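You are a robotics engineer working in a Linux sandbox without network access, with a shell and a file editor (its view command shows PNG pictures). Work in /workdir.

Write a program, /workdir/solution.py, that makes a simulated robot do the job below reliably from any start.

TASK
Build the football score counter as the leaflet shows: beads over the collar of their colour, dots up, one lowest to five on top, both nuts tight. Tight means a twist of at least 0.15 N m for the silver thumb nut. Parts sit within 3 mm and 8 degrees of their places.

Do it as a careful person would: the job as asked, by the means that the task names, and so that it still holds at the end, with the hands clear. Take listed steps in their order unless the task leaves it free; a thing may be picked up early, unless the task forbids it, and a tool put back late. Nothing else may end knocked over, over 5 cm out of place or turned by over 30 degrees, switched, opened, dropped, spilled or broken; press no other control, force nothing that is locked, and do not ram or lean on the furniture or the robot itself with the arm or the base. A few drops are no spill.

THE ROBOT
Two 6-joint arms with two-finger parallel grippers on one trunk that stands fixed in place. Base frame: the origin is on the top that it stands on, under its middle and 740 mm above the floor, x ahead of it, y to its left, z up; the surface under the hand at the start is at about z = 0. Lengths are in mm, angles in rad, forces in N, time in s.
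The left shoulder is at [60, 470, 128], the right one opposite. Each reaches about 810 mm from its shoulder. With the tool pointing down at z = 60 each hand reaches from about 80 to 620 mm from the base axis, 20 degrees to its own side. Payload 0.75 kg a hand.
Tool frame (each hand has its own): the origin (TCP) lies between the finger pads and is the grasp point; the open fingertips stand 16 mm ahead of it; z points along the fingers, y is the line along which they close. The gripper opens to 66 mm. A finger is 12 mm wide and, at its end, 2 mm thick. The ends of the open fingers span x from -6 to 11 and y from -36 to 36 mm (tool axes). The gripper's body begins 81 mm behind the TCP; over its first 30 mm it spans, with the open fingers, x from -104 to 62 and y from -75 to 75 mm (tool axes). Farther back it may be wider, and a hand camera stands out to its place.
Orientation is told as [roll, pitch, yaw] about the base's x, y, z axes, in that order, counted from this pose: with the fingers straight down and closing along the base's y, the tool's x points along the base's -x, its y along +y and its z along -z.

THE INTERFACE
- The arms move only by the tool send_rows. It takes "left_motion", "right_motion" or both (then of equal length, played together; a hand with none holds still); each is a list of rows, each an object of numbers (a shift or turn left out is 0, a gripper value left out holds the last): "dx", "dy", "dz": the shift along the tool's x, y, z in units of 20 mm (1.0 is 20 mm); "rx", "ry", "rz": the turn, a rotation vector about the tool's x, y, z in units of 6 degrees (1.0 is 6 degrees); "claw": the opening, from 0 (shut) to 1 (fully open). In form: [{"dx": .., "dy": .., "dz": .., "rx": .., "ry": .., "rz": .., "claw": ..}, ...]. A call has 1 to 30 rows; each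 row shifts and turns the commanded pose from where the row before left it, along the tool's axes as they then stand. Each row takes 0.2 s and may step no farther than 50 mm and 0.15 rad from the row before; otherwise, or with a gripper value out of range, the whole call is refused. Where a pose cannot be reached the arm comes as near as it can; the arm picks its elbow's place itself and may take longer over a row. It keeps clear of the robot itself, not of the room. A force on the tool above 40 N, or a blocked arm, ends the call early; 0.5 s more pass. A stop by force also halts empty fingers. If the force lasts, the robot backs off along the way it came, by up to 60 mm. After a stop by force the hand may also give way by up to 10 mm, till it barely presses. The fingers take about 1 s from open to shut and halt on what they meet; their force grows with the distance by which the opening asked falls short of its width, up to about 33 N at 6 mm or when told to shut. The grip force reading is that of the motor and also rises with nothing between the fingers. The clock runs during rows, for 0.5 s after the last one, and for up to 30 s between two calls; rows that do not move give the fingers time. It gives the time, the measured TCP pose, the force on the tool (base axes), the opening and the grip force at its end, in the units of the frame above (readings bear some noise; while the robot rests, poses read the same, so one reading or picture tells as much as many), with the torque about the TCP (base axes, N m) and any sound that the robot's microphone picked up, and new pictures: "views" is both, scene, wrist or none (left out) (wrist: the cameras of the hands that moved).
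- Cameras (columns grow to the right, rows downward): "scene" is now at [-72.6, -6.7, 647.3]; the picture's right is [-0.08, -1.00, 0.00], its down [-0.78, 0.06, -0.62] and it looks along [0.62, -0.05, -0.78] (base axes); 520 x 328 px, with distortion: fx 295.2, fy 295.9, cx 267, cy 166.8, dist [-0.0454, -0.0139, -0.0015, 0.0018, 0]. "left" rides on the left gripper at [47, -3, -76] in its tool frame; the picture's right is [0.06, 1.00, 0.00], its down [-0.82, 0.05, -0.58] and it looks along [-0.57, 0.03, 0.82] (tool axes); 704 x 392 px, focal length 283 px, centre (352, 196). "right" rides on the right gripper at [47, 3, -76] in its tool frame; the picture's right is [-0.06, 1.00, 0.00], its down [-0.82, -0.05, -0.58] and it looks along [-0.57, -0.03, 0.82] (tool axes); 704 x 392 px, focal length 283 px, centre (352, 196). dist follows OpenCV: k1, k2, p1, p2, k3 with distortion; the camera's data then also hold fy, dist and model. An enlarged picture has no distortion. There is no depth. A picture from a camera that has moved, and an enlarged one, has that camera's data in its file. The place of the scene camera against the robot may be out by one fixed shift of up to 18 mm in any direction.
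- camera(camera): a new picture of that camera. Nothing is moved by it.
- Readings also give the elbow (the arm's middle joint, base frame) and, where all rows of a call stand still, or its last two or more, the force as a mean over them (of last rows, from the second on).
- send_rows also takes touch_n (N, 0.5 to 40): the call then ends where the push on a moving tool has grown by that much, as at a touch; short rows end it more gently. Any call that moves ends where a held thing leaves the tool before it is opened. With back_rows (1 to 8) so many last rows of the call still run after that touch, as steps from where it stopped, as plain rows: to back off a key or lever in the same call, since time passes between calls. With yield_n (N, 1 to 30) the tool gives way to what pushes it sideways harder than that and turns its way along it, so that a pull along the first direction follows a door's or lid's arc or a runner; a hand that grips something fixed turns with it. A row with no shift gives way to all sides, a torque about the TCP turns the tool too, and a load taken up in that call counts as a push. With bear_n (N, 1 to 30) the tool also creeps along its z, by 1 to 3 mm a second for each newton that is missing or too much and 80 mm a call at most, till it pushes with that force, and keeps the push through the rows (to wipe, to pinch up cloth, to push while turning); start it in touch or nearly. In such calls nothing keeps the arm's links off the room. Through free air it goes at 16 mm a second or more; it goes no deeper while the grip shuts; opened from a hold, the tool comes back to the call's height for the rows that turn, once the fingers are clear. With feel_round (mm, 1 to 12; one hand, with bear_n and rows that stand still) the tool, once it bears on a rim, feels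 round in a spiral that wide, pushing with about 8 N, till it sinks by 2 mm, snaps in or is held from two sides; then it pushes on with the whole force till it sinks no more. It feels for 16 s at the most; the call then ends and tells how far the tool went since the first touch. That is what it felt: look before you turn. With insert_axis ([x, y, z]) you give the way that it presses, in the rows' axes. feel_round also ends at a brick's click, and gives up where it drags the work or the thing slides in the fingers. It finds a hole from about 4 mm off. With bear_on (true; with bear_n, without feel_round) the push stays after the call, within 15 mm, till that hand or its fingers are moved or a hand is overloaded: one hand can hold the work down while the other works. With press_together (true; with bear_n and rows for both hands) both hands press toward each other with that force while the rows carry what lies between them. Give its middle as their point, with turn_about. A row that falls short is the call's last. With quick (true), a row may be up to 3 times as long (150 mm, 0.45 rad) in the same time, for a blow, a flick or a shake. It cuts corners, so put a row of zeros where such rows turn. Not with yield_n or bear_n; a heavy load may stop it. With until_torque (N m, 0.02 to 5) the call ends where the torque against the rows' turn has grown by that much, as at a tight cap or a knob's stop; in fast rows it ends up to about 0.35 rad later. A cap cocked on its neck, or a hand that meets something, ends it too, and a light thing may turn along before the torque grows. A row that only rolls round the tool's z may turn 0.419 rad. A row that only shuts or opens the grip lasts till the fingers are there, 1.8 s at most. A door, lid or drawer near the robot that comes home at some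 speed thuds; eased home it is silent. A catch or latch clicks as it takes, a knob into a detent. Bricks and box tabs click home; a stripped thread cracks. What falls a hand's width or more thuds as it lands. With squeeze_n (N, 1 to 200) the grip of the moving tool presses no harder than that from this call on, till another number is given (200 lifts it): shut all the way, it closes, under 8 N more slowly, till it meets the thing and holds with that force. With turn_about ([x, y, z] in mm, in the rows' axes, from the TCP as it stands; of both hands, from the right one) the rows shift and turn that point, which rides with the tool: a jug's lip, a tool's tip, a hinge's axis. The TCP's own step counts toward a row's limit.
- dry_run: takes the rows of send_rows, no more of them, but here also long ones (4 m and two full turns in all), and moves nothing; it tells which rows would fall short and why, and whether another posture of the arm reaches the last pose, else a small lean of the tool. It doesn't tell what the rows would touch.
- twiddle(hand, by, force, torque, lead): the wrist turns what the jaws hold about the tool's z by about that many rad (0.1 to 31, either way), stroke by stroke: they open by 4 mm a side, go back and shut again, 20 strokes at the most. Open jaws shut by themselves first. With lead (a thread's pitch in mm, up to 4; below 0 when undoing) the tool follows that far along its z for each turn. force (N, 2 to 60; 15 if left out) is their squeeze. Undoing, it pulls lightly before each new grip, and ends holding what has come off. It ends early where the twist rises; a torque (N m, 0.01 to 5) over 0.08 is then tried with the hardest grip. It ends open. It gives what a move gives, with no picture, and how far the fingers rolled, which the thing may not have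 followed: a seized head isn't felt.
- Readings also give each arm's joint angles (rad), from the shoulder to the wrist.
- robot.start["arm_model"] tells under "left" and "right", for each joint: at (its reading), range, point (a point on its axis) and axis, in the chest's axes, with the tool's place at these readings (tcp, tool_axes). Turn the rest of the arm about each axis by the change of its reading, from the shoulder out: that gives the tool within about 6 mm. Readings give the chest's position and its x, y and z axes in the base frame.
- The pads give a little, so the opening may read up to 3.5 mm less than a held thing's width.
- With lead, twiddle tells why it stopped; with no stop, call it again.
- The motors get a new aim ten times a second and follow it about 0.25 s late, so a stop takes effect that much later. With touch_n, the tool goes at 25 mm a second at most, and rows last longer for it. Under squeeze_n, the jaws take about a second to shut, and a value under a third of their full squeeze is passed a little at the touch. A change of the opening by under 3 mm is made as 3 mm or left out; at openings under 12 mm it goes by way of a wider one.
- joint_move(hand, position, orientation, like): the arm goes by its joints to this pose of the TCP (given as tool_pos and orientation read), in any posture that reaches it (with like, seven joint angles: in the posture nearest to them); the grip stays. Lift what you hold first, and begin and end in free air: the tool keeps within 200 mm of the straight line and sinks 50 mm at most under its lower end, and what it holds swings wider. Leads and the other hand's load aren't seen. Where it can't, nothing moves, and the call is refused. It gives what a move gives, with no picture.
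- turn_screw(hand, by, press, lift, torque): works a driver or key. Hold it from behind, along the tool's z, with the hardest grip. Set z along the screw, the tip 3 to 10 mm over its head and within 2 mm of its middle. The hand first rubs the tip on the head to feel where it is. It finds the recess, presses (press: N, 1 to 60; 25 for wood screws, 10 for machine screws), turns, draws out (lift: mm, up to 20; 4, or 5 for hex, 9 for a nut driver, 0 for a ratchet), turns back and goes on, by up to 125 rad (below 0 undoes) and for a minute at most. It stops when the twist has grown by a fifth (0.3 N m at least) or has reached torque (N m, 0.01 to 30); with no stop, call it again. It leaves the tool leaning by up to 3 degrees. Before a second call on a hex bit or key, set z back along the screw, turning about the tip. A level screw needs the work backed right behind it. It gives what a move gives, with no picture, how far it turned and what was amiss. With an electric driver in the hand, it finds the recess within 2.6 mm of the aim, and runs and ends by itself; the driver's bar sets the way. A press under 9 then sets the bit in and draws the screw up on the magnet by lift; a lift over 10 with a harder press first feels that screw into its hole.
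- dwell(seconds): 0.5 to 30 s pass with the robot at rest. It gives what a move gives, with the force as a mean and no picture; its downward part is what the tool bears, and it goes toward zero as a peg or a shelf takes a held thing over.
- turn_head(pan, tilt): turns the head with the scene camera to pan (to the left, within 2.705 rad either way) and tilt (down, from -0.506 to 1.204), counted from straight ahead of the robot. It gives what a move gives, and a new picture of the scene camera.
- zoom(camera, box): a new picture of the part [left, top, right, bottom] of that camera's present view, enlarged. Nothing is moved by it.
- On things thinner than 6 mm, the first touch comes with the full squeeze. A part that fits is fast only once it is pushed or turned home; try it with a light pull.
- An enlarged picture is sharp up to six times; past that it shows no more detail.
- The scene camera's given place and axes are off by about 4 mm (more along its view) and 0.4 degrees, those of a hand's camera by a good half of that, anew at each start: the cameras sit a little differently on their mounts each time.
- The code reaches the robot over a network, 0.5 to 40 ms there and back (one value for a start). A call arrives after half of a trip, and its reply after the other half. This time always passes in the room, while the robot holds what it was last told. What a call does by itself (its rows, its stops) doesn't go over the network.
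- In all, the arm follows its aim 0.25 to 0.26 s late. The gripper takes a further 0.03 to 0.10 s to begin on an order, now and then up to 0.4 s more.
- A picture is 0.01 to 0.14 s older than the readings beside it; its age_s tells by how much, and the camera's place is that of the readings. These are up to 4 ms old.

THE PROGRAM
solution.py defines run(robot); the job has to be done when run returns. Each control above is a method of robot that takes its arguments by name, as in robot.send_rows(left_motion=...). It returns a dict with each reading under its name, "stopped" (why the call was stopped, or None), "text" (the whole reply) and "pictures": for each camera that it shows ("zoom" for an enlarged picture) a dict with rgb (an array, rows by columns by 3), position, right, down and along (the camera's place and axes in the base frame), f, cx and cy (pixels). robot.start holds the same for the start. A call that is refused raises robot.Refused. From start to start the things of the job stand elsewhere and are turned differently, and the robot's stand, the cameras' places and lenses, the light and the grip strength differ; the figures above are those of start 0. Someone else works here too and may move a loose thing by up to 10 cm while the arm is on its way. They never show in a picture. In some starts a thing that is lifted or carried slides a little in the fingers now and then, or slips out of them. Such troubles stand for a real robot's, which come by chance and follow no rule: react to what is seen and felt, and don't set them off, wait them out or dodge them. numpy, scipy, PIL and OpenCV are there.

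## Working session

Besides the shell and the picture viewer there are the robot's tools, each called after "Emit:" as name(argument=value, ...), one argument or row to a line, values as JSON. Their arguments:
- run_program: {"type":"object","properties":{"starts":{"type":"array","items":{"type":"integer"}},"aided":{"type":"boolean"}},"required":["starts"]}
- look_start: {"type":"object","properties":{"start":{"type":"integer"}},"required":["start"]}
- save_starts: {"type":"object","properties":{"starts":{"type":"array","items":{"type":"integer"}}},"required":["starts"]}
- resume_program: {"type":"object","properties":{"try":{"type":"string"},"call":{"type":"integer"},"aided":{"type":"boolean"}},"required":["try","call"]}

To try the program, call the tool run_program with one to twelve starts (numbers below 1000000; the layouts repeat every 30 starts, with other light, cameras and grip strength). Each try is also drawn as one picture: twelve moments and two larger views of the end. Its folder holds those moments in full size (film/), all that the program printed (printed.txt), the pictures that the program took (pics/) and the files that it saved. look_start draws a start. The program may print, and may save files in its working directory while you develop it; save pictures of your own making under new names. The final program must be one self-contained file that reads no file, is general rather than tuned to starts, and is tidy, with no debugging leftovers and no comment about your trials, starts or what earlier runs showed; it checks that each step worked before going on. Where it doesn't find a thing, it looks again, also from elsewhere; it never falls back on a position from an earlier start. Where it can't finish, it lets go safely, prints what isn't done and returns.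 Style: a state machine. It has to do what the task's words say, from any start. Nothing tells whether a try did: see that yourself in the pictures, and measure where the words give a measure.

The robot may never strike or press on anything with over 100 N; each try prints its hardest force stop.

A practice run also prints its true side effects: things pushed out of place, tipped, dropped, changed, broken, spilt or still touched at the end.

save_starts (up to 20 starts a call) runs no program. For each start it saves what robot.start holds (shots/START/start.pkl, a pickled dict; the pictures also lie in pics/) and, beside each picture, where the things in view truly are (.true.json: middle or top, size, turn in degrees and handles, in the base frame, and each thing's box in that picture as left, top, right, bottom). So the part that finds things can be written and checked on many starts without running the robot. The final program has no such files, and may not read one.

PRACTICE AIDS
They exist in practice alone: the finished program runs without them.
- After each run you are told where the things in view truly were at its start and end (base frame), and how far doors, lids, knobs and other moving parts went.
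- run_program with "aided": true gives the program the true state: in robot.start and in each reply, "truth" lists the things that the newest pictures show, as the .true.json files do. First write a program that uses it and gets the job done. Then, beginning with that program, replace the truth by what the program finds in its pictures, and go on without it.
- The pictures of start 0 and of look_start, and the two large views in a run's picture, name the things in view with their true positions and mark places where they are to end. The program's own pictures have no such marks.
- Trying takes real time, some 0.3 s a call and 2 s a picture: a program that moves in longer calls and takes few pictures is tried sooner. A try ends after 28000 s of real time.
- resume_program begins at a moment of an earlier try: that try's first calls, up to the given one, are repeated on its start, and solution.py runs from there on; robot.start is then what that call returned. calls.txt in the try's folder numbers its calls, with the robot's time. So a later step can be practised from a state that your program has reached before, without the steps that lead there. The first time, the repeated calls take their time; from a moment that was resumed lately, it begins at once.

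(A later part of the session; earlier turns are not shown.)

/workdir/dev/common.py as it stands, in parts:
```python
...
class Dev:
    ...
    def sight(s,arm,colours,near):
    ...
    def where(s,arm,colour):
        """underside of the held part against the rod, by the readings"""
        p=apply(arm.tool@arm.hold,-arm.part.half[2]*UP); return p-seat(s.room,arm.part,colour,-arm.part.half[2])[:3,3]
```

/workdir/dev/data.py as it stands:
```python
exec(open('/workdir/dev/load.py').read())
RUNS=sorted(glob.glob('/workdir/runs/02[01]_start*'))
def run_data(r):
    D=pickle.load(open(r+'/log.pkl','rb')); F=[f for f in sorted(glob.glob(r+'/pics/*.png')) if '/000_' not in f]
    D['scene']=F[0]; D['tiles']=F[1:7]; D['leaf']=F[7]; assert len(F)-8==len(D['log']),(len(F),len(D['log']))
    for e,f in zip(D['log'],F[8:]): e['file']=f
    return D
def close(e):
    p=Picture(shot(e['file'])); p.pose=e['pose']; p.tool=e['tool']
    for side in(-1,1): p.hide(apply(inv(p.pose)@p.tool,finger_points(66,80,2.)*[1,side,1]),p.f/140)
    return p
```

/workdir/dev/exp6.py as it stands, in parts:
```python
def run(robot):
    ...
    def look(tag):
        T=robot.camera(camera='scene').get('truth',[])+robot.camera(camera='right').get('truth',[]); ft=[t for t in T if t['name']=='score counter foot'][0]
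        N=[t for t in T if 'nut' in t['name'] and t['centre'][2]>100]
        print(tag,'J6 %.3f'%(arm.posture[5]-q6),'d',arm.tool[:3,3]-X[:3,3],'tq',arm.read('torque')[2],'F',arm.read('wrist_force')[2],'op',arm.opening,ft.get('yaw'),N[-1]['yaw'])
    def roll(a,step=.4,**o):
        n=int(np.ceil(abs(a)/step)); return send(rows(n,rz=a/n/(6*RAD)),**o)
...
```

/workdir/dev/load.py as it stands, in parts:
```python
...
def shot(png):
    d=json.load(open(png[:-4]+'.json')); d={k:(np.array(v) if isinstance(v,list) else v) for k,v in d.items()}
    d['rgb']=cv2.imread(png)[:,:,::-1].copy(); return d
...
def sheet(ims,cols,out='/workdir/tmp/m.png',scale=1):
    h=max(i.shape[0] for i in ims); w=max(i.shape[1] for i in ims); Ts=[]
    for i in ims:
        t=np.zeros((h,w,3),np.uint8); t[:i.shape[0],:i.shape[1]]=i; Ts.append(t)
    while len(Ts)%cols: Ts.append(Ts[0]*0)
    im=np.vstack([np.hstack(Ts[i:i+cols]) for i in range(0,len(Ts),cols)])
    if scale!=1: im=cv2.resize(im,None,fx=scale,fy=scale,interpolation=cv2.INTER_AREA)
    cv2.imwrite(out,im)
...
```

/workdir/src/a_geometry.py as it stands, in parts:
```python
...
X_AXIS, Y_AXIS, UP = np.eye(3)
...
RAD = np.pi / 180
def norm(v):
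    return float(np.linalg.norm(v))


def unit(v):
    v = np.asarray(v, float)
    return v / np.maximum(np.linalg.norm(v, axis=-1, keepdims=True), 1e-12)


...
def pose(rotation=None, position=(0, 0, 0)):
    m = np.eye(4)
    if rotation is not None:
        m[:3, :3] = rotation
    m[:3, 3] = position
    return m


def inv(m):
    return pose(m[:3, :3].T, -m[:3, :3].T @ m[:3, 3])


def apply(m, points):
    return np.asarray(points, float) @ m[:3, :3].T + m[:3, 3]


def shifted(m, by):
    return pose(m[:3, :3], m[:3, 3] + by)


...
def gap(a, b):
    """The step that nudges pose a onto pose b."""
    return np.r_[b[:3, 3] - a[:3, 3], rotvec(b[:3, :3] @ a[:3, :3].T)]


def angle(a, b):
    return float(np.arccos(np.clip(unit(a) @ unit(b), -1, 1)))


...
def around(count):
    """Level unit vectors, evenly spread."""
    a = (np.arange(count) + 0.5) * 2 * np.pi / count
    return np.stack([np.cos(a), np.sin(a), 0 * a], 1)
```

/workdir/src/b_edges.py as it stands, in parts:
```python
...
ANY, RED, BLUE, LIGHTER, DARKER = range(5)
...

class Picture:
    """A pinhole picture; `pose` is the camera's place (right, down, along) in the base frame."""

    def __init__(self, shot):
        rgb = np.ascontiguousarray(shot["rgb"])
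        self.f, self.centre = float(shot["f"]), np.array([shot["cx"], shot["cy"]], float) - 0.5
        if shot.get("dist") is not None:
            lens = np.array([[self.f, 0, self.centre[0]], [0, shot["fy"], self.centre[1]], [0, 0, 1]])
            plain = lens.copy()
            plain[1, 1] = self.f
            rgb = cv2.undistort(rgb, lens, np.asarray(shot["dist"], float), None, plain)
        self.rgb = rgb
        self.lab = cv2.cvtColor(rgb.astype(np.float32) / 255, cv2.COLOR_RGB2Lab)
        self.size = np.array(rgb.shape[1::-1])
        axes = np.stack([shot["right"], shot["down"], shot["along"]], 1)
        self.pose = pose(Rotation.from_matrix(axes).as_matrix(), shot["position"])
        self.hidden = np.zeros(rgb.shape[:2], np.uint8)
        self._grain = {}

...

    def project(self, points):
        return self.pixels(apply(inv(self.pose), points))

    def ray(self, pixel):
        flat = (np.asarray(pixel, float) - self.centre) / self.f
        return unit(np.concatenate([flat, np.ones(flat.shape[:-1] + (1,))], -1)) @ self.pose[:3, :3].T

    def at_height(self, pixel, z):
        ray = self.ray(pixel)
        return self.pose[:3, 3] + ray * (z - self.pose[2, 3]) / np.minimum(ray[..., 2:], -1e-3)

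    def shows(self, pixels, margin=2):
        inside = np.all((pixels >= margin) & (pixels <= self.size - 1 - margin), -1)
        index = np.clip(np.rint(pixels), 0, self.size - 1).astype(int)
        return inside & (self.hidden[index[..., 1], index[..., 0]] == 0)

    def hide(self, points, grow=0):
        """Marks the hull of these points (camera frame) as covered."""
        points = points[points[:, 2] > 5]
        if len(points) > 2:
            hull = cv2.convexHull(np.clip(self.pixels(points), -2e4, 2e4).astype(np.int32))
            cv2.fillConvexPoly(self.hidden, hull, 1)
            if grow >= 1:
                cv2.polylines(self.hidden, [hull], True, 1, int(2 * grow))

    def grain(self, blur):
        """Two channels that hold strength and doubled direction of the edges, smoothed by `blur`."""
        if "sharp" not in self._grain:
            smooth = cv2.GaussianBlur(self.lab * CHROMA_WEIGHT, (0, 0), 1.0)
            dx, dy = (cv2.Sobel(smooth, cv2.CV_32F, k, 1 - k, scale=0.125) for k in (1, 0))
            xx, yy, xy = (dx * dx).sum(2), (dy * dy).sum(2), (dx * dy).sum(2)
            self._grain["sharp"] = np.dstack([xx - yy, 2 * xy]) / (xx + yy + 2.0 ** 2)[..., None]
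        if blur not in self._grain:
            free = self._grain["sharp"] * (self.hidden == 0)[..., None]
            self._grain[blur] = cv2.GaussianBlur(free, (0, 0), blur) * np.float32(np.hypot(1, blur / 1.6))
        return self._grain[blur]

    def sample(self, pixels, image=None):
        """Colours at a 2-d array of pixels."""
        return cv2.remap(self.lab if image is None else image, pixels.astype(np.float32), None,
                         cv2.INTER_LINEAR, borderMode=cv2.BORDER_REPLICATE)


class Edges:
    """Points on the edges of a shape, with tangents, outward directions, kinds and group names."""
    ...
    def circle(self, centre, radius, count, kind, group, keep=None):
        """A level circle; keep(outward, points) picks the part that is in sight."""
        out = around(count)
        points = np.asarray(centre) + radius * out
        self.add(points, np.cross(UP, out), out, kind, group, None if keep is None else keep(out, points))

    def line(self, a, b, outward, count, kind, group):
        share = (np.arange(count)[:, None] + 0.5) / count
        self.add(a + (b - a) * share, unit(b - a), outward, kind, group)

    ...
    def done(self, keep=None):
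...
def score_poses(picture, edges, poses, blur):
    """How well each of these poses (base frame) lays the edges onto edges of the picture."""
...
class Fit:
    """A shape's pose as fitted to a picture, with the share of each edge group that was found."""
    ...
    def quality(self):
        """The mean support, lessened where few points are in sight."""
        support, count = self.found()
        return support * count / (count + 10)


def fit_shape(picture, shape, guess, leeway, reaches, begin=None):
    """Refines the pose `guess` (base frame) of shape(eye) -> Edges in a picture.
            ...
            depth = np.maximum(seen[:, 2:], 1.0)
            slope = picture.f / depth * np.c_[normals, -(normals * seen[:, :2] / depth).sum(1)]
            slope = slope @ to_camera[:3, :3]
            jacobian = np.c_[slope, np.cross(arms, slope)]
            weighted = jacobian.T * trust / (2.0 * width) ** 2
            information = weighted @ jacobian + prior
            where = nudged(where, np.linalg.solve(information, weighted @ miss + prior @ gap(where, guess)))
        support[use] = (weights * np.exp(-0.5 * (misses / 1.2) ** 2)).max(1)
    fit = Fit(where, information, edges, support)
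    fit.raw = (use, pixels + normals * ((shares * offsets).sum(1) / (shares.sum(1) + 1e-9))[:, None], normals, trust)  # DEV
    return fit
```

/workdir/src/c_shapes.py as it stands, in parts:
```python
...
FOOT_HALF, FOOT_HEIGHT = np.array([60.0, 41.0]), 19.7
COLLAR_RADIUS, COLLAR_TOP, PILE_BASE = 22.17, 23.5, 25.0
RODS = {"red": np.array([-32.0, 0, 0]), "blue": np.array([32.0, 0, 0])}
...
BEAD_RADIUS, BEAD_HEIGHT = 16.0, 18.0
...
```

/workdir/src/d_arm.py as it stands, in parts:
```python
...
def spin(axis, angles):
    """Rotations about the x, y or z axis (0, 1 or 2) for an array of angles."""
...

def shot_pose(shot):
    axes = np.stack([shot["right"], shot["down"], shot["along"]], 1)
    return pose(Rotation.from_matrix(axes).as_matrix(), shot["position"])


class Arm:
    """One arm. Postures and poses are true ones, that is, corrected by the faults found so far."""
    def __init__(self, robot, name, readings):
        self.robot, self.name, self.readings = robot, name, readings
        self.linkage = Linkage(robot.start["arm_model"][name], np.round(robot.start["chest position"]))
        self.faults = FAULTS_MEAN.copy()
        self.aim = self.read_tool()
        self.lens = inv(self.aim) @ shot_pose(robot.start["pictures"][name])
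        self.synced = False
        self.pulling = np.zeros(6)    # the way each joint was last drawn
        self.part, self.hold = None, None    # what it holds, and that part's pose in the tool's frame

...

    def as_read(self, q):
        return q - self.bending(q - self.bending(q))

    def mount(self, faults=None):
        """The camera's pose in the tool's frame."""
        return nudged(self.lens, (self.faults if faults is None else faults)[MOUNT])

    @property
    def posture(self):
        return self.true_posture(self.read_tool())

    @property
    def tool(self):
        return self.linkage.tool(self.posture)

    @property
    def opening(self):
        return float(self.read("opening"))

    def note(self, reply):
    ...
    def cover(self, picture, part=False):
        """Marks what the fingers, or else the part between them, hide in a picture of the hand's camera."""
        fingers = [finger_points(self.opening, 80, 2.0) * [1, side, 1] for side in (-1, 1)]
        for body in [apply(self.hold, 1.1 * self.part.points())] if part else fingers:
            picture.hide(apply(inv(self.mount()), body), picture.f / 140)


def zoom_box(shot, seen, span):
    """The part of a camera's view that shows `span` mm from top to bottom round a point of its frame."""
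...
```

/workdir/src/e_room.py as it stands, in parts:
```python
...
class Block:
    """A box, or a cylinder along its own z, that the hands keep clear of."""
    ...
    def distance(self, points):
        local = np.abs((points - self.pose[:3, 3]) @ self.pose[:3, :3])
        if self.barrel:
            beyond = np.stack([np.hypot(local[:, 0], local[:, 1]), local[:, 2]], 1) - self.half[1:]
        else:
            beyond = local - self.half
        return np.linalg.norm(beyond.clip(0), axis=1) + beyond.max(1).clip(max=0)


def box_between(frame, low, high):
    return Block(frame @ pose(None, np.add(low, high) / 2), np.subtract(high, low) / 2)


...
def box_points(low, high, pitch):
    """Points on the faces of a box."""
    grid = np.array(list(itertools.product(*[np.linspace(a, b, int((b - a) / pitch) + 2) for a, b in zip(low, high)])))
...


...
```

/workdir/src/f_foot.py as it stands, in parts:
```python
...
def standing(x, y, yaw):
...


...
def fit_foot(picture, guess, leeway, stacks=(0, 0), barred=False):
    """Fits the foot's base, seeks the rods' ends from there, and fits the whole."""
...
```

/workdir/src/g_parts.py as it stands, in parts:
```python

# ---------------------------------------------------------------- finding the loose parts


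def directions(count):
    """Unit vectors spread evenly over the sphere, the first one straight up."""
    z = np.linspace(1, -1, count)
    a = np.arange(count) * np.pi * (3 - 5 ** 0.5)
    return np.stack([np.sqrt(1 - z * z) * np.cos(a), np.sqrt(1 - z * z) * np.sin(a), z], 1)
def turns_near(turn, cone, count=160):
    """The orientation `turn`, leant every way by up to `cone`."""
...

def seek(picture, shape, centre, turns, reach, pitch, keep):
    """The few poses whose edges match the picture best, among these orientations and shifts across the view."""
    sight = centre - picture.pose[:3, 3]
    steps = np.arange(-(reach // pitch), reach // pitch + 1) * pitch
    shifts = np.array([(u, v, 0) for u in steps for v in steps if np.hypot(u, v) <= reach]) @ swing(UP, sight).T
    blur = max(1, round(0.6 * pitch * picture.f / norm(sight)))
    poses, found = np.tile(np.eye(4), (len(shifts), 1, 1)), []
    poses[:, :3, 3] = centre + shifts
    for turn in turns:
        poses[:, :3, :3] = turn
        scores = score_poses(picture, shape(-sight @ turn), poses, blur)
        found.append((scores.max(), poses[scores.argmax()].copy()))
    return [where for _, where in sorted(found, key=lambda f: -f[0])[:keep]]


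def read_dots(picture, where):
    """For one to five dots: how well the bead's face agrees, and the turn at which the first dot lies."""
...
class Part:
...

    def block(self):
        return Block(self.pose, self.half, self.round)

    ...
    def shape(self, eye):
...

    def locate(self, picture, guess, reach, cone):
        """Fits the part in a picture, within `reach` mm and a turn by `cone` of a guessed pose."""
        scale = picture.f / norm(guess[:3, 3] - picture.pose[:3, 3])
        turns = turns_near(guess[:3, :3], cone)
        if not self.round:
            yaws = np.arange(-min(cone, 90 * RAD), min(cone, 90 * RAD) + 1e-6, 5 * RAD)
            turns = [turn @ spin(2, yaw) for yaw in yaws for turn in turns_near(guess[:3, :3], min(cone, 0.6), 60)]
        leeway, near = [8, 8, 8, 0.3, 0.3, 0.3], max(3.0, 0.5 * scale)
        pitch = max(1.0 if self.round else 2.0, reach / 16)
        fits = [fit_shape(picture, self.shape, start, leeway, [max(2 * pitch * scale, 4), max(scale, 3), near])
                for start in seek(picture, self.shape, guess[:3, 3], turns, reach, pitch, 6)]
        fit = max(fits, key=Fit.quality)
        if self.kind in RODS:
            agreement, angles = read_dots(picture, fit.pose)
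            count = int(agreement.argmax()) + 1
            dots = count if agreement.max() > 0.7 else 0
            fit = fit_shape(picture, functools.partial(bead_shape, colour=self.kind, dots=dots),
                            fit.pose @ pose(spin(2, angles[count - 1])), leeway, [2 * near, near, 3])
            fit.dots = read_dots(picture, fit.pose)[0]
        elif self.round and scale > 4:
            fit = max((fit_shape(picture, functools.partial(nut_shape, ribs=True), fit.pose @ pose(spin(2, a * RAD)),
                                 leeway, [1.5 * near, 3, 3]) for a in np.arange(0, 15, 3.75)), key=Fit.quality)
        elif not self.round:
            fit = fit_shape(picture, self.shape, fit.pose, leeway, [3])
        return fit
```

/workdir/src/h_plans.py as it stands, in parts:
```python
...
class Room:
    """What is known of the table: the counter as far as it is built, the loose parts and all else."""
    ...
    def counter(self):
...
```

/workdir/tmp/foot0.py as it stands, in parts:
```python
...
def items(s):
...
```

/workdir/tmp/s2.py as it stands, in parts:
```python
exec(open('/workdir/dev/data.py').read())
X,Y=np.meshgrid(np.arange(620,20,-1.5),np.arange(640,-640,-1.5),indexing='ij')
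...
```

View /workdir/tmp/m.png

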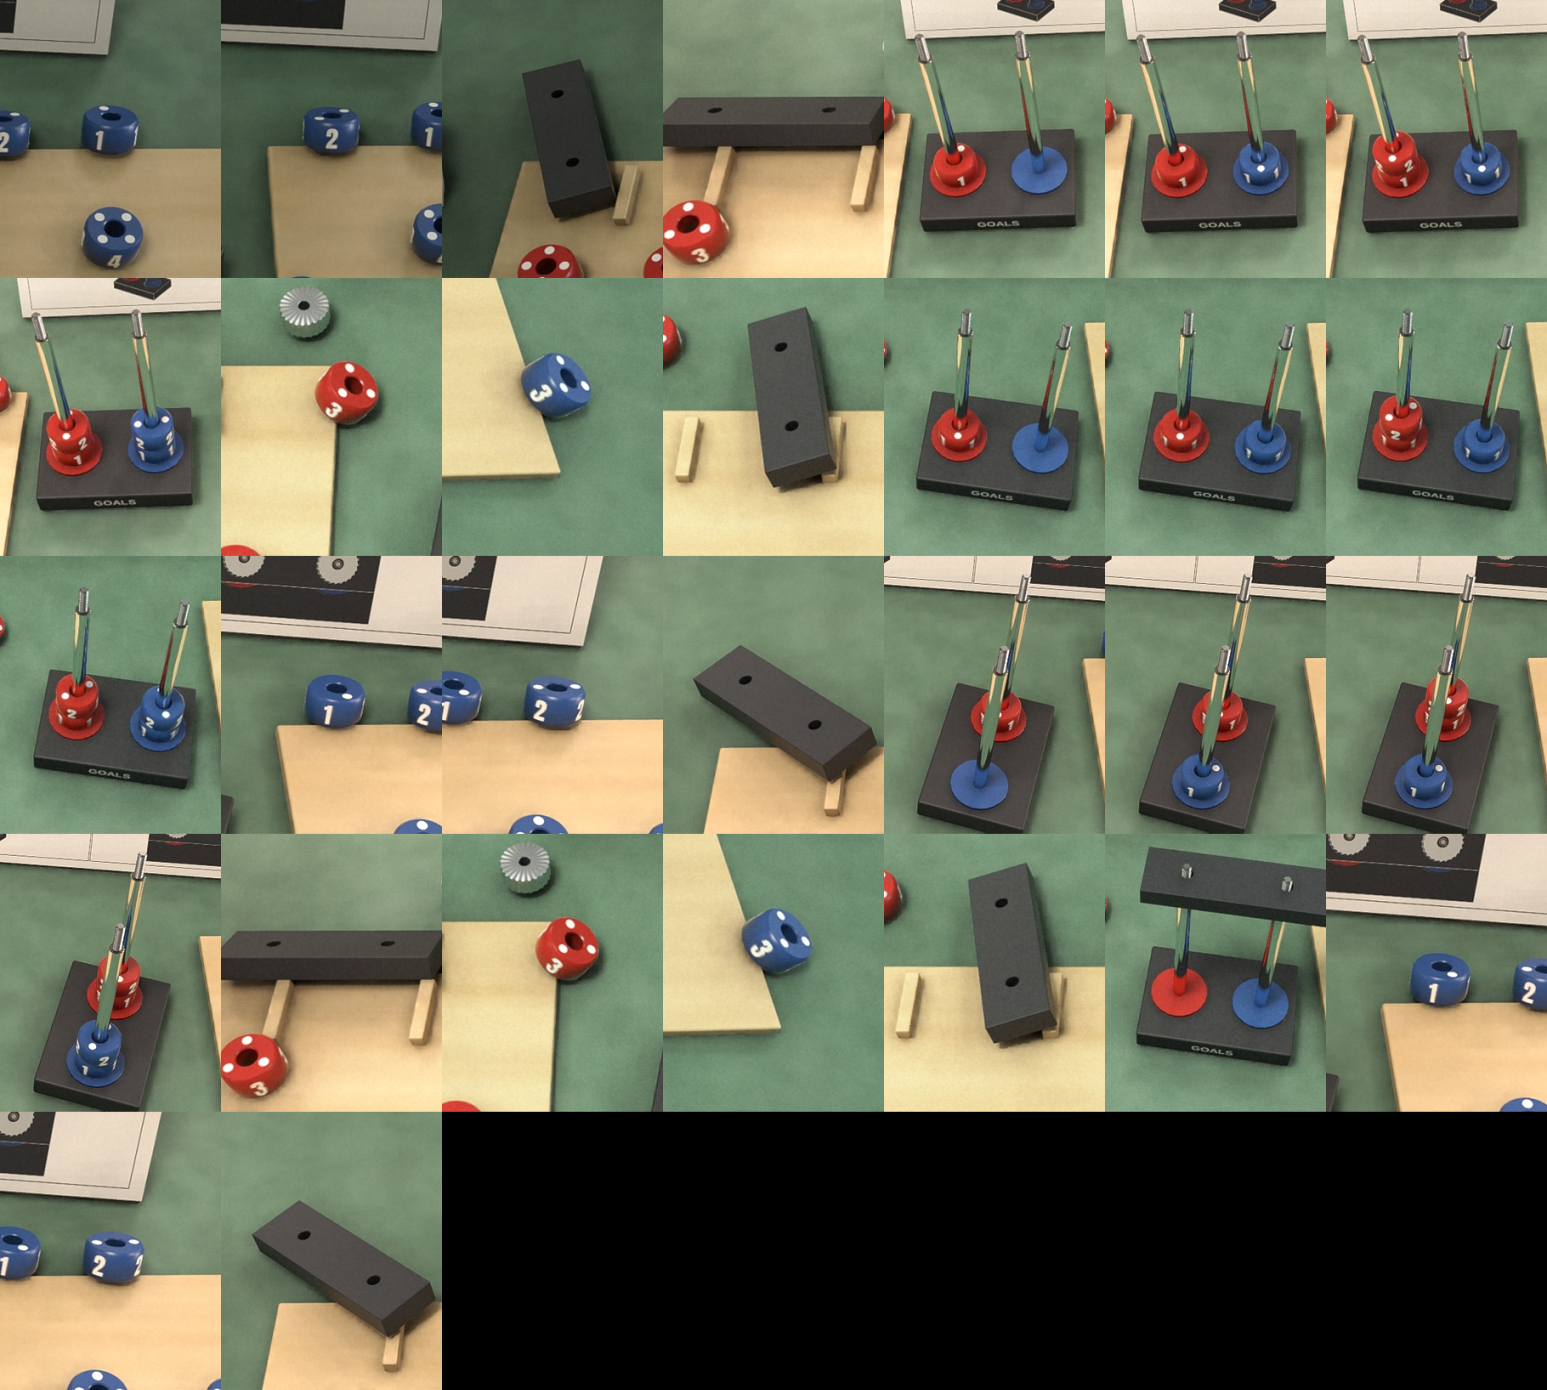

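```bash
cd /workdir && python - <<'E'
import re
p='src/b_edges.py'; s=open(p).read()
old=s[s.index('    def hide(self, points, grow=0):'):s.index('    def grain(self, blur):')]
new='''    def hull(self, points, grow=0.0):
        """The mask of the hull of these points (base frame), grown by so many mm."""
        mask = np.zeros(self.hidden.shape, np.uint8)
        seen = apply(inv(self.pose), points)
        seen = seen[seen[:, 2] > 5]
        if len(seen) > 2:
            corners = cv2.convexHull(np.rint(np.clip(self.pixels(seen), -2e4, 2e4)).astype(np.int32))
            cv2.fillConvexPoly(mask, corners, 1)
            cv2.polylines(mask, [corners], True, 1, int(np.clip(2 * grow * self.f / seen[:, 2].max(), 1, 200)))
        return mask > 0

    def behind(self, blocks, grow=0.0):
        """The mask of what these blocks cover."""
        return functools.reduce(np.logical_or, [self.hull(block.corners(), grow) for block in blocks], self.hidden & False)

'''
s=s.replace(old,new)
s=s.replace("self.hidden = np.zeros(rgb.shape[:2], np.uint8)","self.hidden = np.zeros(rgb.shape[:2], bool)")
s=s.replace("return inside & (self.hidden[index[..., 1], index[..., 0]] == 0)","return inside & ~self.hidden[index[..., 1], index[..., 0]]")
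s=s.replace('''free = self._grain["sharp"] * (self.hidden == 0)[..., None]''','''free = self._grain["sharp"] * ~self.hidden[..., None]''')
s=s.replace('''    fit = Fit(where, information, edges, support)
    fit.raw = (use, pixels + normals * ((shares * offsets).sum(1) / (shares.sum(1) + 1e-9))[:, None], normals, trust)  # DEV
    return fit''','''    return Fit(where, information, edges, support)''')
s=s.replace('''    def project(self, points):''','''    @property
    def eye(self):
        return self.pose[:3, 3]

    def project(self, points):''')
s=s.replace("return self.pose[:3, 3] + ray * (z - self.pose[2, 3]) / np.minimum(ray[..., 2:], -1e-3)","return self.eye + ray * (z - self.eye[2]) / np.minimum(ray[..., 2:], -1e-3)")
s=s.replace("picture.pose[:3, 3]","picture.eye")
s=s.replace('''        axes = np.stack([shot["right"], shot["down"], shot["along"]], 1)
        self.pose = pose(Rotation.from_matrix(axes).as_matrix(), shot["position"])
''','''        self.pose = shot_pose(shot)
''')
s=s.replace('''class Picture:''','''def shot_pose(shot):
    axes = np.stack([shot["right"], shot["down"], shot["along"]], 1)
    return pose(Rotation.from_matrix(axes).as_matrix(), shot["position"])


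class Picture:''')
open(p,'w').write(s)

p='src/d_arm.py'; s=open(p).read()
s=s.replace('''def shot_pose(shot):
    axes = np.stack([shot["right"], shot["down"], shot["along"]], 1)
    return pose(Rotation.from_matrix(axes).as_matrix(), shot["position"])


''','')
s=s.replace('''            picture.hide(apply(inv(self.mount()), body), picture.f / 140)''','''            picture.hidden |= picture.hull(apply(picture.pose @ inv(self.mount()), body), 0.7)''')
open(p,'w').write(s)
for p in ('src/f_foot.py','src/g_parts.py'):
    s=open(p).read().replace("picture.pose[:3, 3]","picture.eye"); open(p,'w').write(s)

p='src/e_room.py'; s=open(p).read()
s=s.replace('''        return np.linalg.norm(beyond.clip(0), axis=1) + beyond.max(1).clip(max=0)

''','''        return outside(beyond)

    def corners(self):
        level = around(24) if self.barrel else np.array([(1, 1, 0), (1, -1, 0), (-1, -1, 0), (-1, 1, 0)])
        return apply(self.pose, np.concatenate([level + UP, level - UP]) * self.half)


def outside(beyond):
    """Signed distances from a solid, given how far the points lie beyond each of its bounds."""
    return np.linalg.norm(beyond.clip(0), axis=1) + beyond.max(1).clip(max=0)

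''')
open(p,'w').write(s)

p='src/g_parts.py'; s=open(p).read()
old=s[s.index('    def locate(self, picture, guess, reach, cone):'):]
new='''    def locate(self, picture, guess, reach, cone):
        """Seeks the part within `reach` mm and a turn by `cone` of a guessed pose. Tells how well it fits."""
        scale = picture.f / norm(guess[:3, 3] - picture.eye)
        turns = turns_near(guess[:3, :3], cone)
        if not self.round:
            yaws = np.arange(-min(cone, 0.35), min(cone, 0.35) + 1e-6, 5 * RAD)
            turns = [turn @ spin(2, yaw) for yaw in yaws for turn in turns_near(guess[:3, :3], cone, 60)]
        near, pitch = max(3.0, 0.5 * scale), max(1.0 if self.round else 2.0, reach / 16)
        fit = max((fit_shape(picture, self.shape, start, LEEWAY, [max(2 * pitch * scale, 4), max(scale, 3), near])
                   for start in seek(picture, self.shape, guess[:3, 3], turns, reach, pitch, 6)), key=Fit.quality)
        if self.kind in RODS:
            fit = self.read(picture, fit.pose, near)
        elif self.round and scale > 4:
            fit = max((fit_shape(picture, functools.partial(nut_shape, ribs=True), fit.pose @ pose(spin(2, a * RAD)),
                                 LEEWAY, [1.5 * near, 3, 3]) for a in np.arange(0, 15, 3.75)), key=Fit.quality)
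        elif not self.round:
            fit = fit_shape(picture, self.shape, fit.pose, LEEWAY, [3])
        self.pose = fit.pose
        return fit.quality()

    def read(self, picture, where, near):
        """Fits a bead with its dots. Learns its number from them, or from a bare face which side they are on."""
        side = unit(picture.eye - where[:3, 3]) @ where[:3, 2]
        facing = where if side > 0 else where @ FLIP
        agreement, angles = read_dots(picture, facing)
        best = int(agreement.argmax())
        if self.dots and agreement[self.dots - 1] > agreement[best] - 0.1:
            best = self.dots - 1
        if agreement[best] < 0.7 or abs(side) < 0.25:
            if abs(side) > 0.6 and agreement.max() < 0.4:
                where, self.dots = facing @ FLIP, self.dots * (side < 0)
            return fit_shape(picture, self.shape, where, LEEWAY, [near, 3])
        fit = fit_shape(picture, functools.partial(bead_shape, colour=self.kind, dots=best + 1),
                        facing @ pose(spin(2, angles[best])), LEEWAY, [2 * near, near, 3])
        agreement = read_dots(picture, fit.pose)[0]
        self.agreement = agreement  # DEV
        if agreement[best] > max(0.85, np.delete(agreement, best).max() + 0.1):
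            self.dots = best + 1
        return fit
'''
s=s.replace(old,new)
s=s.replace('''finding the loose parts

''','''finding the loose parts

LEEWAY = [8, 8, 8, 0.3, 0.3, 0.3]
FLIP = pose(spin(0, np.pi))
GOOD_FIT = 0.38

''')
s=s.replace('''    def block(self):''','''    @property
    def tilt(self):
        return angle(self.pose[:3, 2], UP)

    def block(self):''')
open(p,'w').write(s)
E
cat > src/h_survey.py <<'E'

# ---------------------------------------------------------------- surveying the table

CELL, BOARD_TOP = 1.5, 8.0
TABLE = np.dstack(np.meshgrid(np.arange(690, -30, -CELL), np.arange(660, -660, -CELL), [BOARD_TOP], indexing="ij"))
SLAT_HALF, SLAT_PLACES = np.array([20.0, 4.0, 4.0]), [(66, -40, 8), (66, 40, 8)]
LEAFLET_LEAN, LEAFLET_LENGTH = 27 * RAD, 300.0


def disc(radius):
    size = 2 * round(radius / CELL) + 1
    return cv2.getStructuringElement(cv2.MORPH_ELLIPSE, (size, size))


def opened(mask, radius):
    return cv2.morphologyEx(mask.astype(np.uint8), cv2.MORPH_OPEN, disc(radius)) > 0


def share_round(mask, radius):
    """For each cell, the share of a disc round it that the mask fills."""
    kernel = disc(radius).astype(np.float32)
    return cv2.filter2D(mask.astype(np.float32), -1, kernel / kernel.sum())


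def depth_in(mask):
    """For each cell, how far (mm) it lies within the mask."""
    return cv2.distanceTransform(mask.astype(np.uint8), cv2.DIST_L2, 5) * CELL


def at_points(cells, points):
    """The values of the cells under these points of the table."""
    index = np.rint((TABLE[0, 0, :2] - points[..., :2]) / CELL).astype(int).clip(0, np.array(cells.shape) - 1)
    return cells[index[..., 0], index[..., 1]]


def patches(mask, least):
    """The points of each patch of a mask that covers at least so many square mm, the largest first."""
    _, labels, stats, _ = cv2.connectedComponentsWithStats(mask.astype(np.uint8))
    return [TABLE[labels == k] for k in np.argsort(-stats[:, 4]) if k and stats[k, 4] * CELL ** 2 >= least]


def rectangle(points):
    """The frame of the smallest rectangle round level points, with x along its longer side, and its half sides."""
    middle, size, turn = cv2.minAreaRect(points[:, :2].astype(np.float32))
    return standing(*middle, turn * RAD + np.pi / 2 * (size[0] < size[1])), np.sort(size)[::-1] / 2


def peaks(score, least, apart, most):
    """The points of the table at which a score is highest, so many mm from one another."""
    score, found = score.copy(), []
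    while score.max() >= least and len(found) < most:
        row, column = np.unravel_index(score.argmax(), score.shape)
        found.append(TABLE[row, column])
        cv2.circle(score, (int(column), int(row)), round(apart / CELL), 0, -1)
    return found


class Clutter(Block):
    """Whatever lies on the cells of a mask, up to a height."""

    def __init__(self, mask, height):
        super().__init__(pose(None, [300, 0, height / 2]), [400, 700, height / 2])
        self.height, self.aside = height, depth_in(~mask).clip(max=999) - depth_in(mask)

    def distance(self, points):
        return outside(np.stack([at_points(self.aside, points), points[:, 2] - self.height], 1))


class TopView(Picture):
    """The table as if seen from straight above, made of pictures from one place and sorted by colour."""

    def __init__(self, pictures):
        rgb, self.seen = np.zeros(TABLE.shape, np.uint8), np.zeros(TABLE.shape[:2], bool)
        for picture in pictures:
            pixels = picture.project(TABLE)
            shown = picture.shows(pixels, 1)
            rgb[shown] = picture.sample(pixels, picture.rgb)[shown]
            self.seen |= shown
        eye = pictures[0].eye
        cy, cx = (TABLE[0, 0] - eye)[:2] / CELL + 0.5
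        super().__init__({"rgb": rgb, "f": (eye[2] - BOARD_TOP) / CELL, "cx": cx, "cy": cy, "position": eye,
                          "right": -Y_AXIS, "down": -X_AXIS, "along": -UP})
        r, g, b = np.moveaxis(np.log(cv2.GaussianBlur(rgb.astype(np.float32), (0, 0), 0.8) + 8), -1, 0)
        tones = np.dstack([r - g, b - g, g])
        shown = tones[self.seen]
        greenness = -shown[:, 0] - shown[:, 1]
        green = np.median(shown[greenness >= np.percentile(greenness, 85)], 0)
        green = np.median(shown[np.linalg.norm((shown - green)[:, :2], axis=1) < 0.1], 0)
        red, blue, light = np.moveaxis(tones - green, -1, 0)
        self.foreign = self.seen & (blue + 0.25 * red > 0.06)
        self.colours = {"red": self.seen & (red > 0.6), "blue": self.seen & (blue - 0.5 * red > 0.35)}
        self.coloured = self.colours["red"] | self.colours["blue"]
        self.dark = self.foreign & ~self.coloured & (light < -0.5)
        self.wood = self.seen & ~self.foreign & ~self.coloured & (red > 0.17)
        self.cloth = self.seen & ~self.foreign & (red < 0.12)

    def holds(self, mask, points):
        """Whether the mask lies where these points of the room are seen."""
        return self.sample(self.project(points), mask.astype(np.uint8))

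    def foot_guess(self, stacks):
        """The pose at which the foot's colours match best, or None."""
        solid = self.dark | self.coloured
        likely = (share_round(solid, 40) > 0.5) & (share_round(self.dark, 60) > 0.1)
        for mask in self.colours.values():
            likely &= share_round(mask, 60) > 0.015
        places = TABLE[::2, ::2][likely[::2, ::2]] * [1, 1, 0]
        rim = box_points(np.r_[-FOOT_HALF, -9], np.r_[FOOT_HALF, 9], 20)
        rim = rim[rim[:, 2] == 9] * [1, 1, 0]
        marks = [(solid, rim * 0.9 + UP * FOOT_HEIGHT), (~self.dark, rim[np.any(np.abs(rim[:, :2]) == FOOT_HALF, 1)] * 1.25)]
        for colour, count in stacks.items():
            pile = [(PILE_BASE + k * BEAD_HEIGHT) * UP + 9 * out for k in range(1, count + 1) for out in around(3)]
            marks.append((self.colours[colour], RODS[colour] + np.array([*(17 * around(12) + UP * COLLAR_TOP), *pile])))
        yaws = np.arange(0, 360, 5) * RAD
        scores = [sum(self.holds(mask, places[:, None] + points @ spin(2, yaw).T).mean(1) for mask, points in marks)
                  for yaw in (yaws if len(places) else ())]
        if not scores or np.max(scores) < 2.6:
            return None
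        turn, place = np.unravel_index(np.argmax(scores), np.shape(scores))
        self.foot_score = np.max(scores)  # DEV
        return standing(*places[place, :2], yaws[turn])

    def boards(self):
        """The boards, and the two slats that one of them carries if they are in sight."""
        frames = [rectangle(points) for points in patches(opened(self.wood, 9), 12000) if abs(points[:, 1].mean()) < 520]
        blocks = [box_between(frame, np.r_[-half, 0], np.r_[half, BOARD_TOP]) for frame, half in frames]
        edges = Edges()
        for place, side in itertools.product(SLAT_PLACES, (-1, 1)):
            middle = place + side * SLAT_HALF[1] * Y_AXIS + 4 * UP
            edges.line(middle - 16 * X_AXIS, middle + 16 * X_AXIS, side * Y_AXIS, 8, ANY, "slat")
        ends = [frame @ pose(spin(2, side * np.pi / 2)) for frame, _ in frames for side in (-1, 1)]
        scores = score_poses(self, edges.done(), ends, 2) if ends else [0]
        self.slat_scores = scores  # DEV
        if np.max(scores) > 0.12:
            blocks += [Block(ends[np.argmax(scores)] @ pose(None, place), SLAT_HALF + [2, 2, 4]) for place in SLAT_PLACES]
        return blocks

    def leaflet(self):
        """The leaflet, which leans back from the line where it stands, as a list of one block or none."""
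        for points in patches(opened(self.foreign & (TABLE[..., 0] > 300) & (np.abs(TABLE[..., 1]) < 480), 20), 8000):
            loop = cv2.approxPolyDP(cv2.convexHull(points[:, :2].astype(np.float32)), 3, True)[:, 0]
            a, b = max(zip(loop, np.roll(loop, -1, 0)), key=lambda side: side[0][1] - side[1][1])
            if a[1] - b[1] > 300:
                frame = standing(*(a + b) / 2, np.arctan2(b[0] - a[0], a[1] - b[1])) @ pose(spin(1, LEAFLET_LEAN))
                half = norm(a - b) / 2 + 20
                return [box_between(frame, (-3, -half, -10), (40, half, LEAFLET_LENGTH))]
        return []

    def guesses(self, kind, free):
        """Poses at which a part of this kind may lie, going by the cells that `free` marks."""
        if kind == "bar":
            frames = [rectangle(points) for points in patches(opened(self.dark & free, 9), 1500)]
            frames = sorted((f for f in frames if 30 < f[1][0] < 85 and f[1][1] < 40), key=lambda f: -f[1][0])
            return [pose(frame[:3, :3], self.at_height(self.project(frame[:3, 3] + UP * BOARD_TOP), 14))
                    for frame, _ in frames]
        if kind == "nut":
            mask, radius = self.foreign & ~self.coloured & ~opened(self.dark, 9), 12
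        else:
            mask, radius = self.colours[kind], 15
        inner, outer = (share_round(mask & free, r) for r in (radius, 2 * radius))
        score = inner / share_round(free & self.seen, radius).clip(0.6) - (4 * outer - inner) / 3 * (kind == "nut")
        return [pose(None, self.at_height(self.project(point), 14))
                for point in peaks(cv2.GaussianBlur(score, (0, 0), 2), 0.4, 27, 9)]


class Head:
    """The scene camera, turned to the table. `shift` is how far it is found to be from its given place."""

    def __init__(self, robot):
        self.robot, self.shift, self.shot = robot, np.zeros(3), None

    def turn(self, pan=0.0, tilt=1.0):
        self.shot = self.robot.turn_head(pan=pan, tilt=tilt)["pictures"]["scene"]

    def placed(self, shot):
        picture = Picture(shot)
        picture.pose = shifted(picture.pose, self.shift)
        return picture

    def zoom(self, box):
        return self.placed(self.robot.zoom(camera="scene", box=[float(v) for v in box])["pictures"]["zoom"])

    def look(self, at, span):
        return self.zoom(zoom_box(self.shot, apply(inv(shot_pose(self.shot)), at - self.shift), span))

    def top_view(self):
        whole = self.placed(self.robot.camera(camera="scene")["pictures"]["scene"])
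        corners = [whole.size * (left, top) for top in (0.27, 0.58) for left in (0.06, 0.335, 0.61)]
        return TopView([whole] + [self.zoom(np.r_[corner, corner + whole.size / 3]) for corner in corners])
E
git mv 2>/dev/null; mv src/h_plans.py src/i_plans.py
sed -i 's/p.hide(apply(inv(p.pose)@p.tool,finger_points(66,80,2.)\*\[1,side,1\]),p.f\/140)/p.hidden|=p.hull(apply(p.tool,finger_points(66,80,2.)*[1,side,1]),.7)/' dev/data.py
cat > tmp/s3.py <<'E'
exec(open('/workdir/dev/data.py').read())
import time
ims=[]
for r in RUNS:
    D=run_data(r); T=D['T']; t0=time.time()
    P=[Picture(shot(f)) for f in [D['scene']]+D['tiles']]
    V=TopView(P); t1=time.time(); g=V.foot_guess({'red':0,'blue':0}); t2=time.time()
    z=Picture(shot(D['log'][0]['file']))
    ft=T['score counter foot']; true=standing(*ft['centre'][:2],ft['yaw']*RAD)
    fit=fit_foot(z,g,[15,15,15,.01,.01,.1]); sh=true[:3,3]-fit.pose[:3,3]
    for p in P: p.pose=shifted(p.pose,sh)
    V=TopView(P)
    room=Room([]); room.foot=true
    B=V.boards(); L=V.leaflet(); free=~V.behind(room.counter(),4)&~V.behind(L,4)
    print(r[-7:],'t %.1f %.1f'%(t1-t0,t2-t1),'score %.2f'%V.foot_score,'guess err',gap(g,fit.pose)[[0,1,2,5]],'fit',fit.found(),'shift',sh,'slats',V.slat_scores,[b.half[:2] for b in B[:2]],[l.half[1] for l in L])
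    im=V.rgb[:,:,::-1].copy()
    for b in B+L:
        h=cv2.convexHull(np.rint(V.project(b.corners())).astype(np.int32)); cv2.polylines(im,[h],True,(255,255,0),1)
    for k in ('red','blue','nut','bar'):
        for i,w in enumerate(V.guesses(k,free)):
            px=tuple(np.rint(V.project(w[:3,3])).astype(int)); cv2.circle(im,px,14,(0,255,255),1); cv2.putText(im,k[0]+k[-1]+str(i),(px[0]+8,px[1]-12),0,.4,(0,255,255),1)
    ims.append(im[50:420,50:800])
sheet(ims[:8],2)
E
python tmp/s3.py
```

```text
Traceback (most recent call last):
  File "/workdir/tmp/s3.py", line 15, in <module>
    print(r[-7:],'t %.1f %.1f'%(t1-t0,t2-t1),'score %.2f'%V.foot_score,'guess err',gap(g,fit.pose)[[0,1,2,5]],'fit',fit.found(),'shift',sh,'slats',V.slat_scores,[b.half[:2] for b in B[:2]],[l.half[1] for l in L])
                                                          ^^^^^^^^^^^^
AttributeError: 'TopView' object has no attribute 'foot_score'. Did you mean: 'slat_scores'?
```

View /workdir/tmp/m.png

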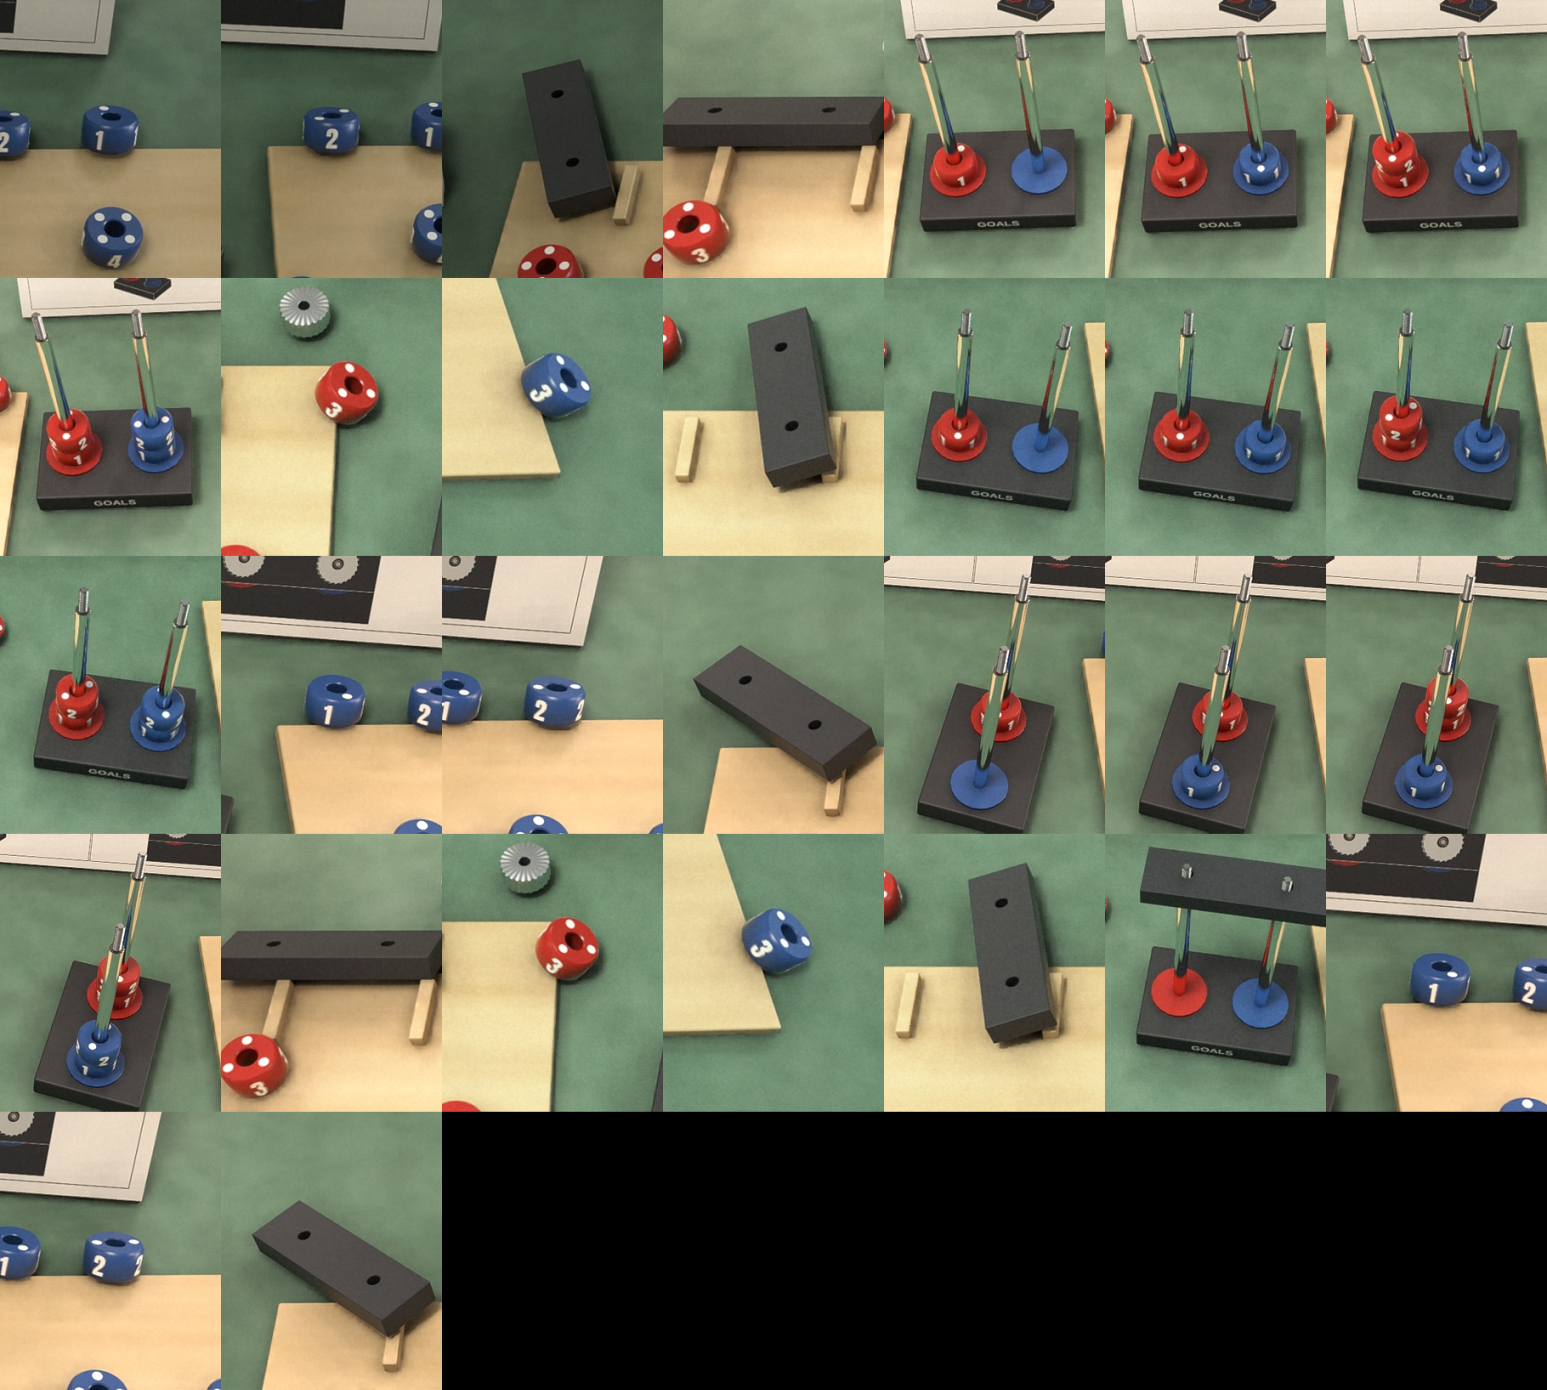

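```bash
cd /workdir && sed -i 's/    z=Picture(shot(D\[.log.\]\[0\]\[.file.\]))/    z=Picture(shot(D["log"][0]["file"])); fs=V.foot_score/; s/%V.foot_score,/%fs,/' tmp/s3.py && python tmp/s3.py
```

```text
_start0 t 0.5 0.3 score 3.79 guess err [-2.1   2.75  5.08  0.11] fit (0.8589372921197692, 410) shift [-10.9    8.25  -5.08] slats [ 0.31 -0.16 -0.31 -0.14] [array([110.62,  96.84]), array([110.25,  96.  ])] [np.float64(203.7744903564453)]
start23 t 0.4 0.3 score 3.77 guess err [ 0.31 -1.1  -0.32  0.03] fit (0.8438262857589307, 382) shift [-3.31  2.1   0.32] slats [-0.08 -0.12 -0.42 -0.04] [array([110.25,  96.  ]), array([110.25,  96.  ])] [np.float64(218.36329650878906)]
start31 t 0.4 0.3 score 3.83 guess err [-3.36 -2.86  3.19  0.03] fit (0.8827014578207066, 364) shift [ -2.64 -11.14  -3.19] slats [0.04 0.21 0.74 0.  ] [array([111.,  96.]), array([111.13,  97.71])] [np.float64(217.36546325683594)]
start33 t 0.4 0.3 score 3.83 guess err [-3.26 -2.69  0.68  0.04] fit (0.8888023987001343, 394) shift [ 2.26 10.69 -0.68] slats [-0.06 -0.34  0.84  0.12] [array([110.63,  95.99]), array([110.25,  95.25])] [np.float64(216.78033447265625)]
start37 t 0.4 0.3 score 3.96 guess err [-1.64 -3.15  7.18 -0.  ] fit (0.7898096657622079, 359) shift [-9.36 -2.85 -7.18] slats [-0.01 -0.16  0.91 -0.36] [array([111.55,  96.9 ]), array([110.25,  96.75])] [np.float64(211.27940368652344)]
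start39 t 0.4 0.3 score 3.79 guess err [-11.28  -1.47  15.97   0.08] fit (0.830608269042892, 410) shift [  0.28 -15.53 -15.97] slats [ 0.85 -0.06  0.03 -0.14] [array([110.25,  96.  ]), array([110.25,  96.75])] [np.float64(217.2514190673828)]
start44 t 0.4 0.3 score 3.90 guess err [ 3.32 -0.14 -1.85  0.02] fit (0.8011799636716413, 361) shift [ 6.68 -1.86  1.85] slats [ 0.85 -0.15  0.11  0.07] [array([110.25,  96.  ]), array([111.21,  96.24])] [np.float64(221.03497314453125)]
start47 t 0.3 0.3 score 3.75 guess err [-3.71 -1.79  7.43 -0.02] fit (0.8044588757809991, 377) shift [ 1.71 -3.21 -7.43] slats [-0.03 -0.03  0.42 -0.06] [array([110.25,  97.5 ]), array([110.25,  96.75])] []
start51 t 0.4 0.3 score 3.92 guess err [-3.1  -1.77  3.82  0.02] fit (0.8276225592324117, 375) shift [-3.9   1.77 -3.82] slats [ 0.9   0.11 -0.14 -0.07] [array([111.  ,  96.75]), array([110.25,  96.  ])] [np.float64(206.02418518066406)]
start59 t 0.4 0.3 score 3.83 guess err [ 5.7   4.69 -4.9   0.06] fit (0.8820983165037494, 393) shift [-13.7    6.31   4.9 ] slats [0.82 0.   0.48 0.08] [array([111.  ,  96.75]), array([110.25,  96.  ])] []
```

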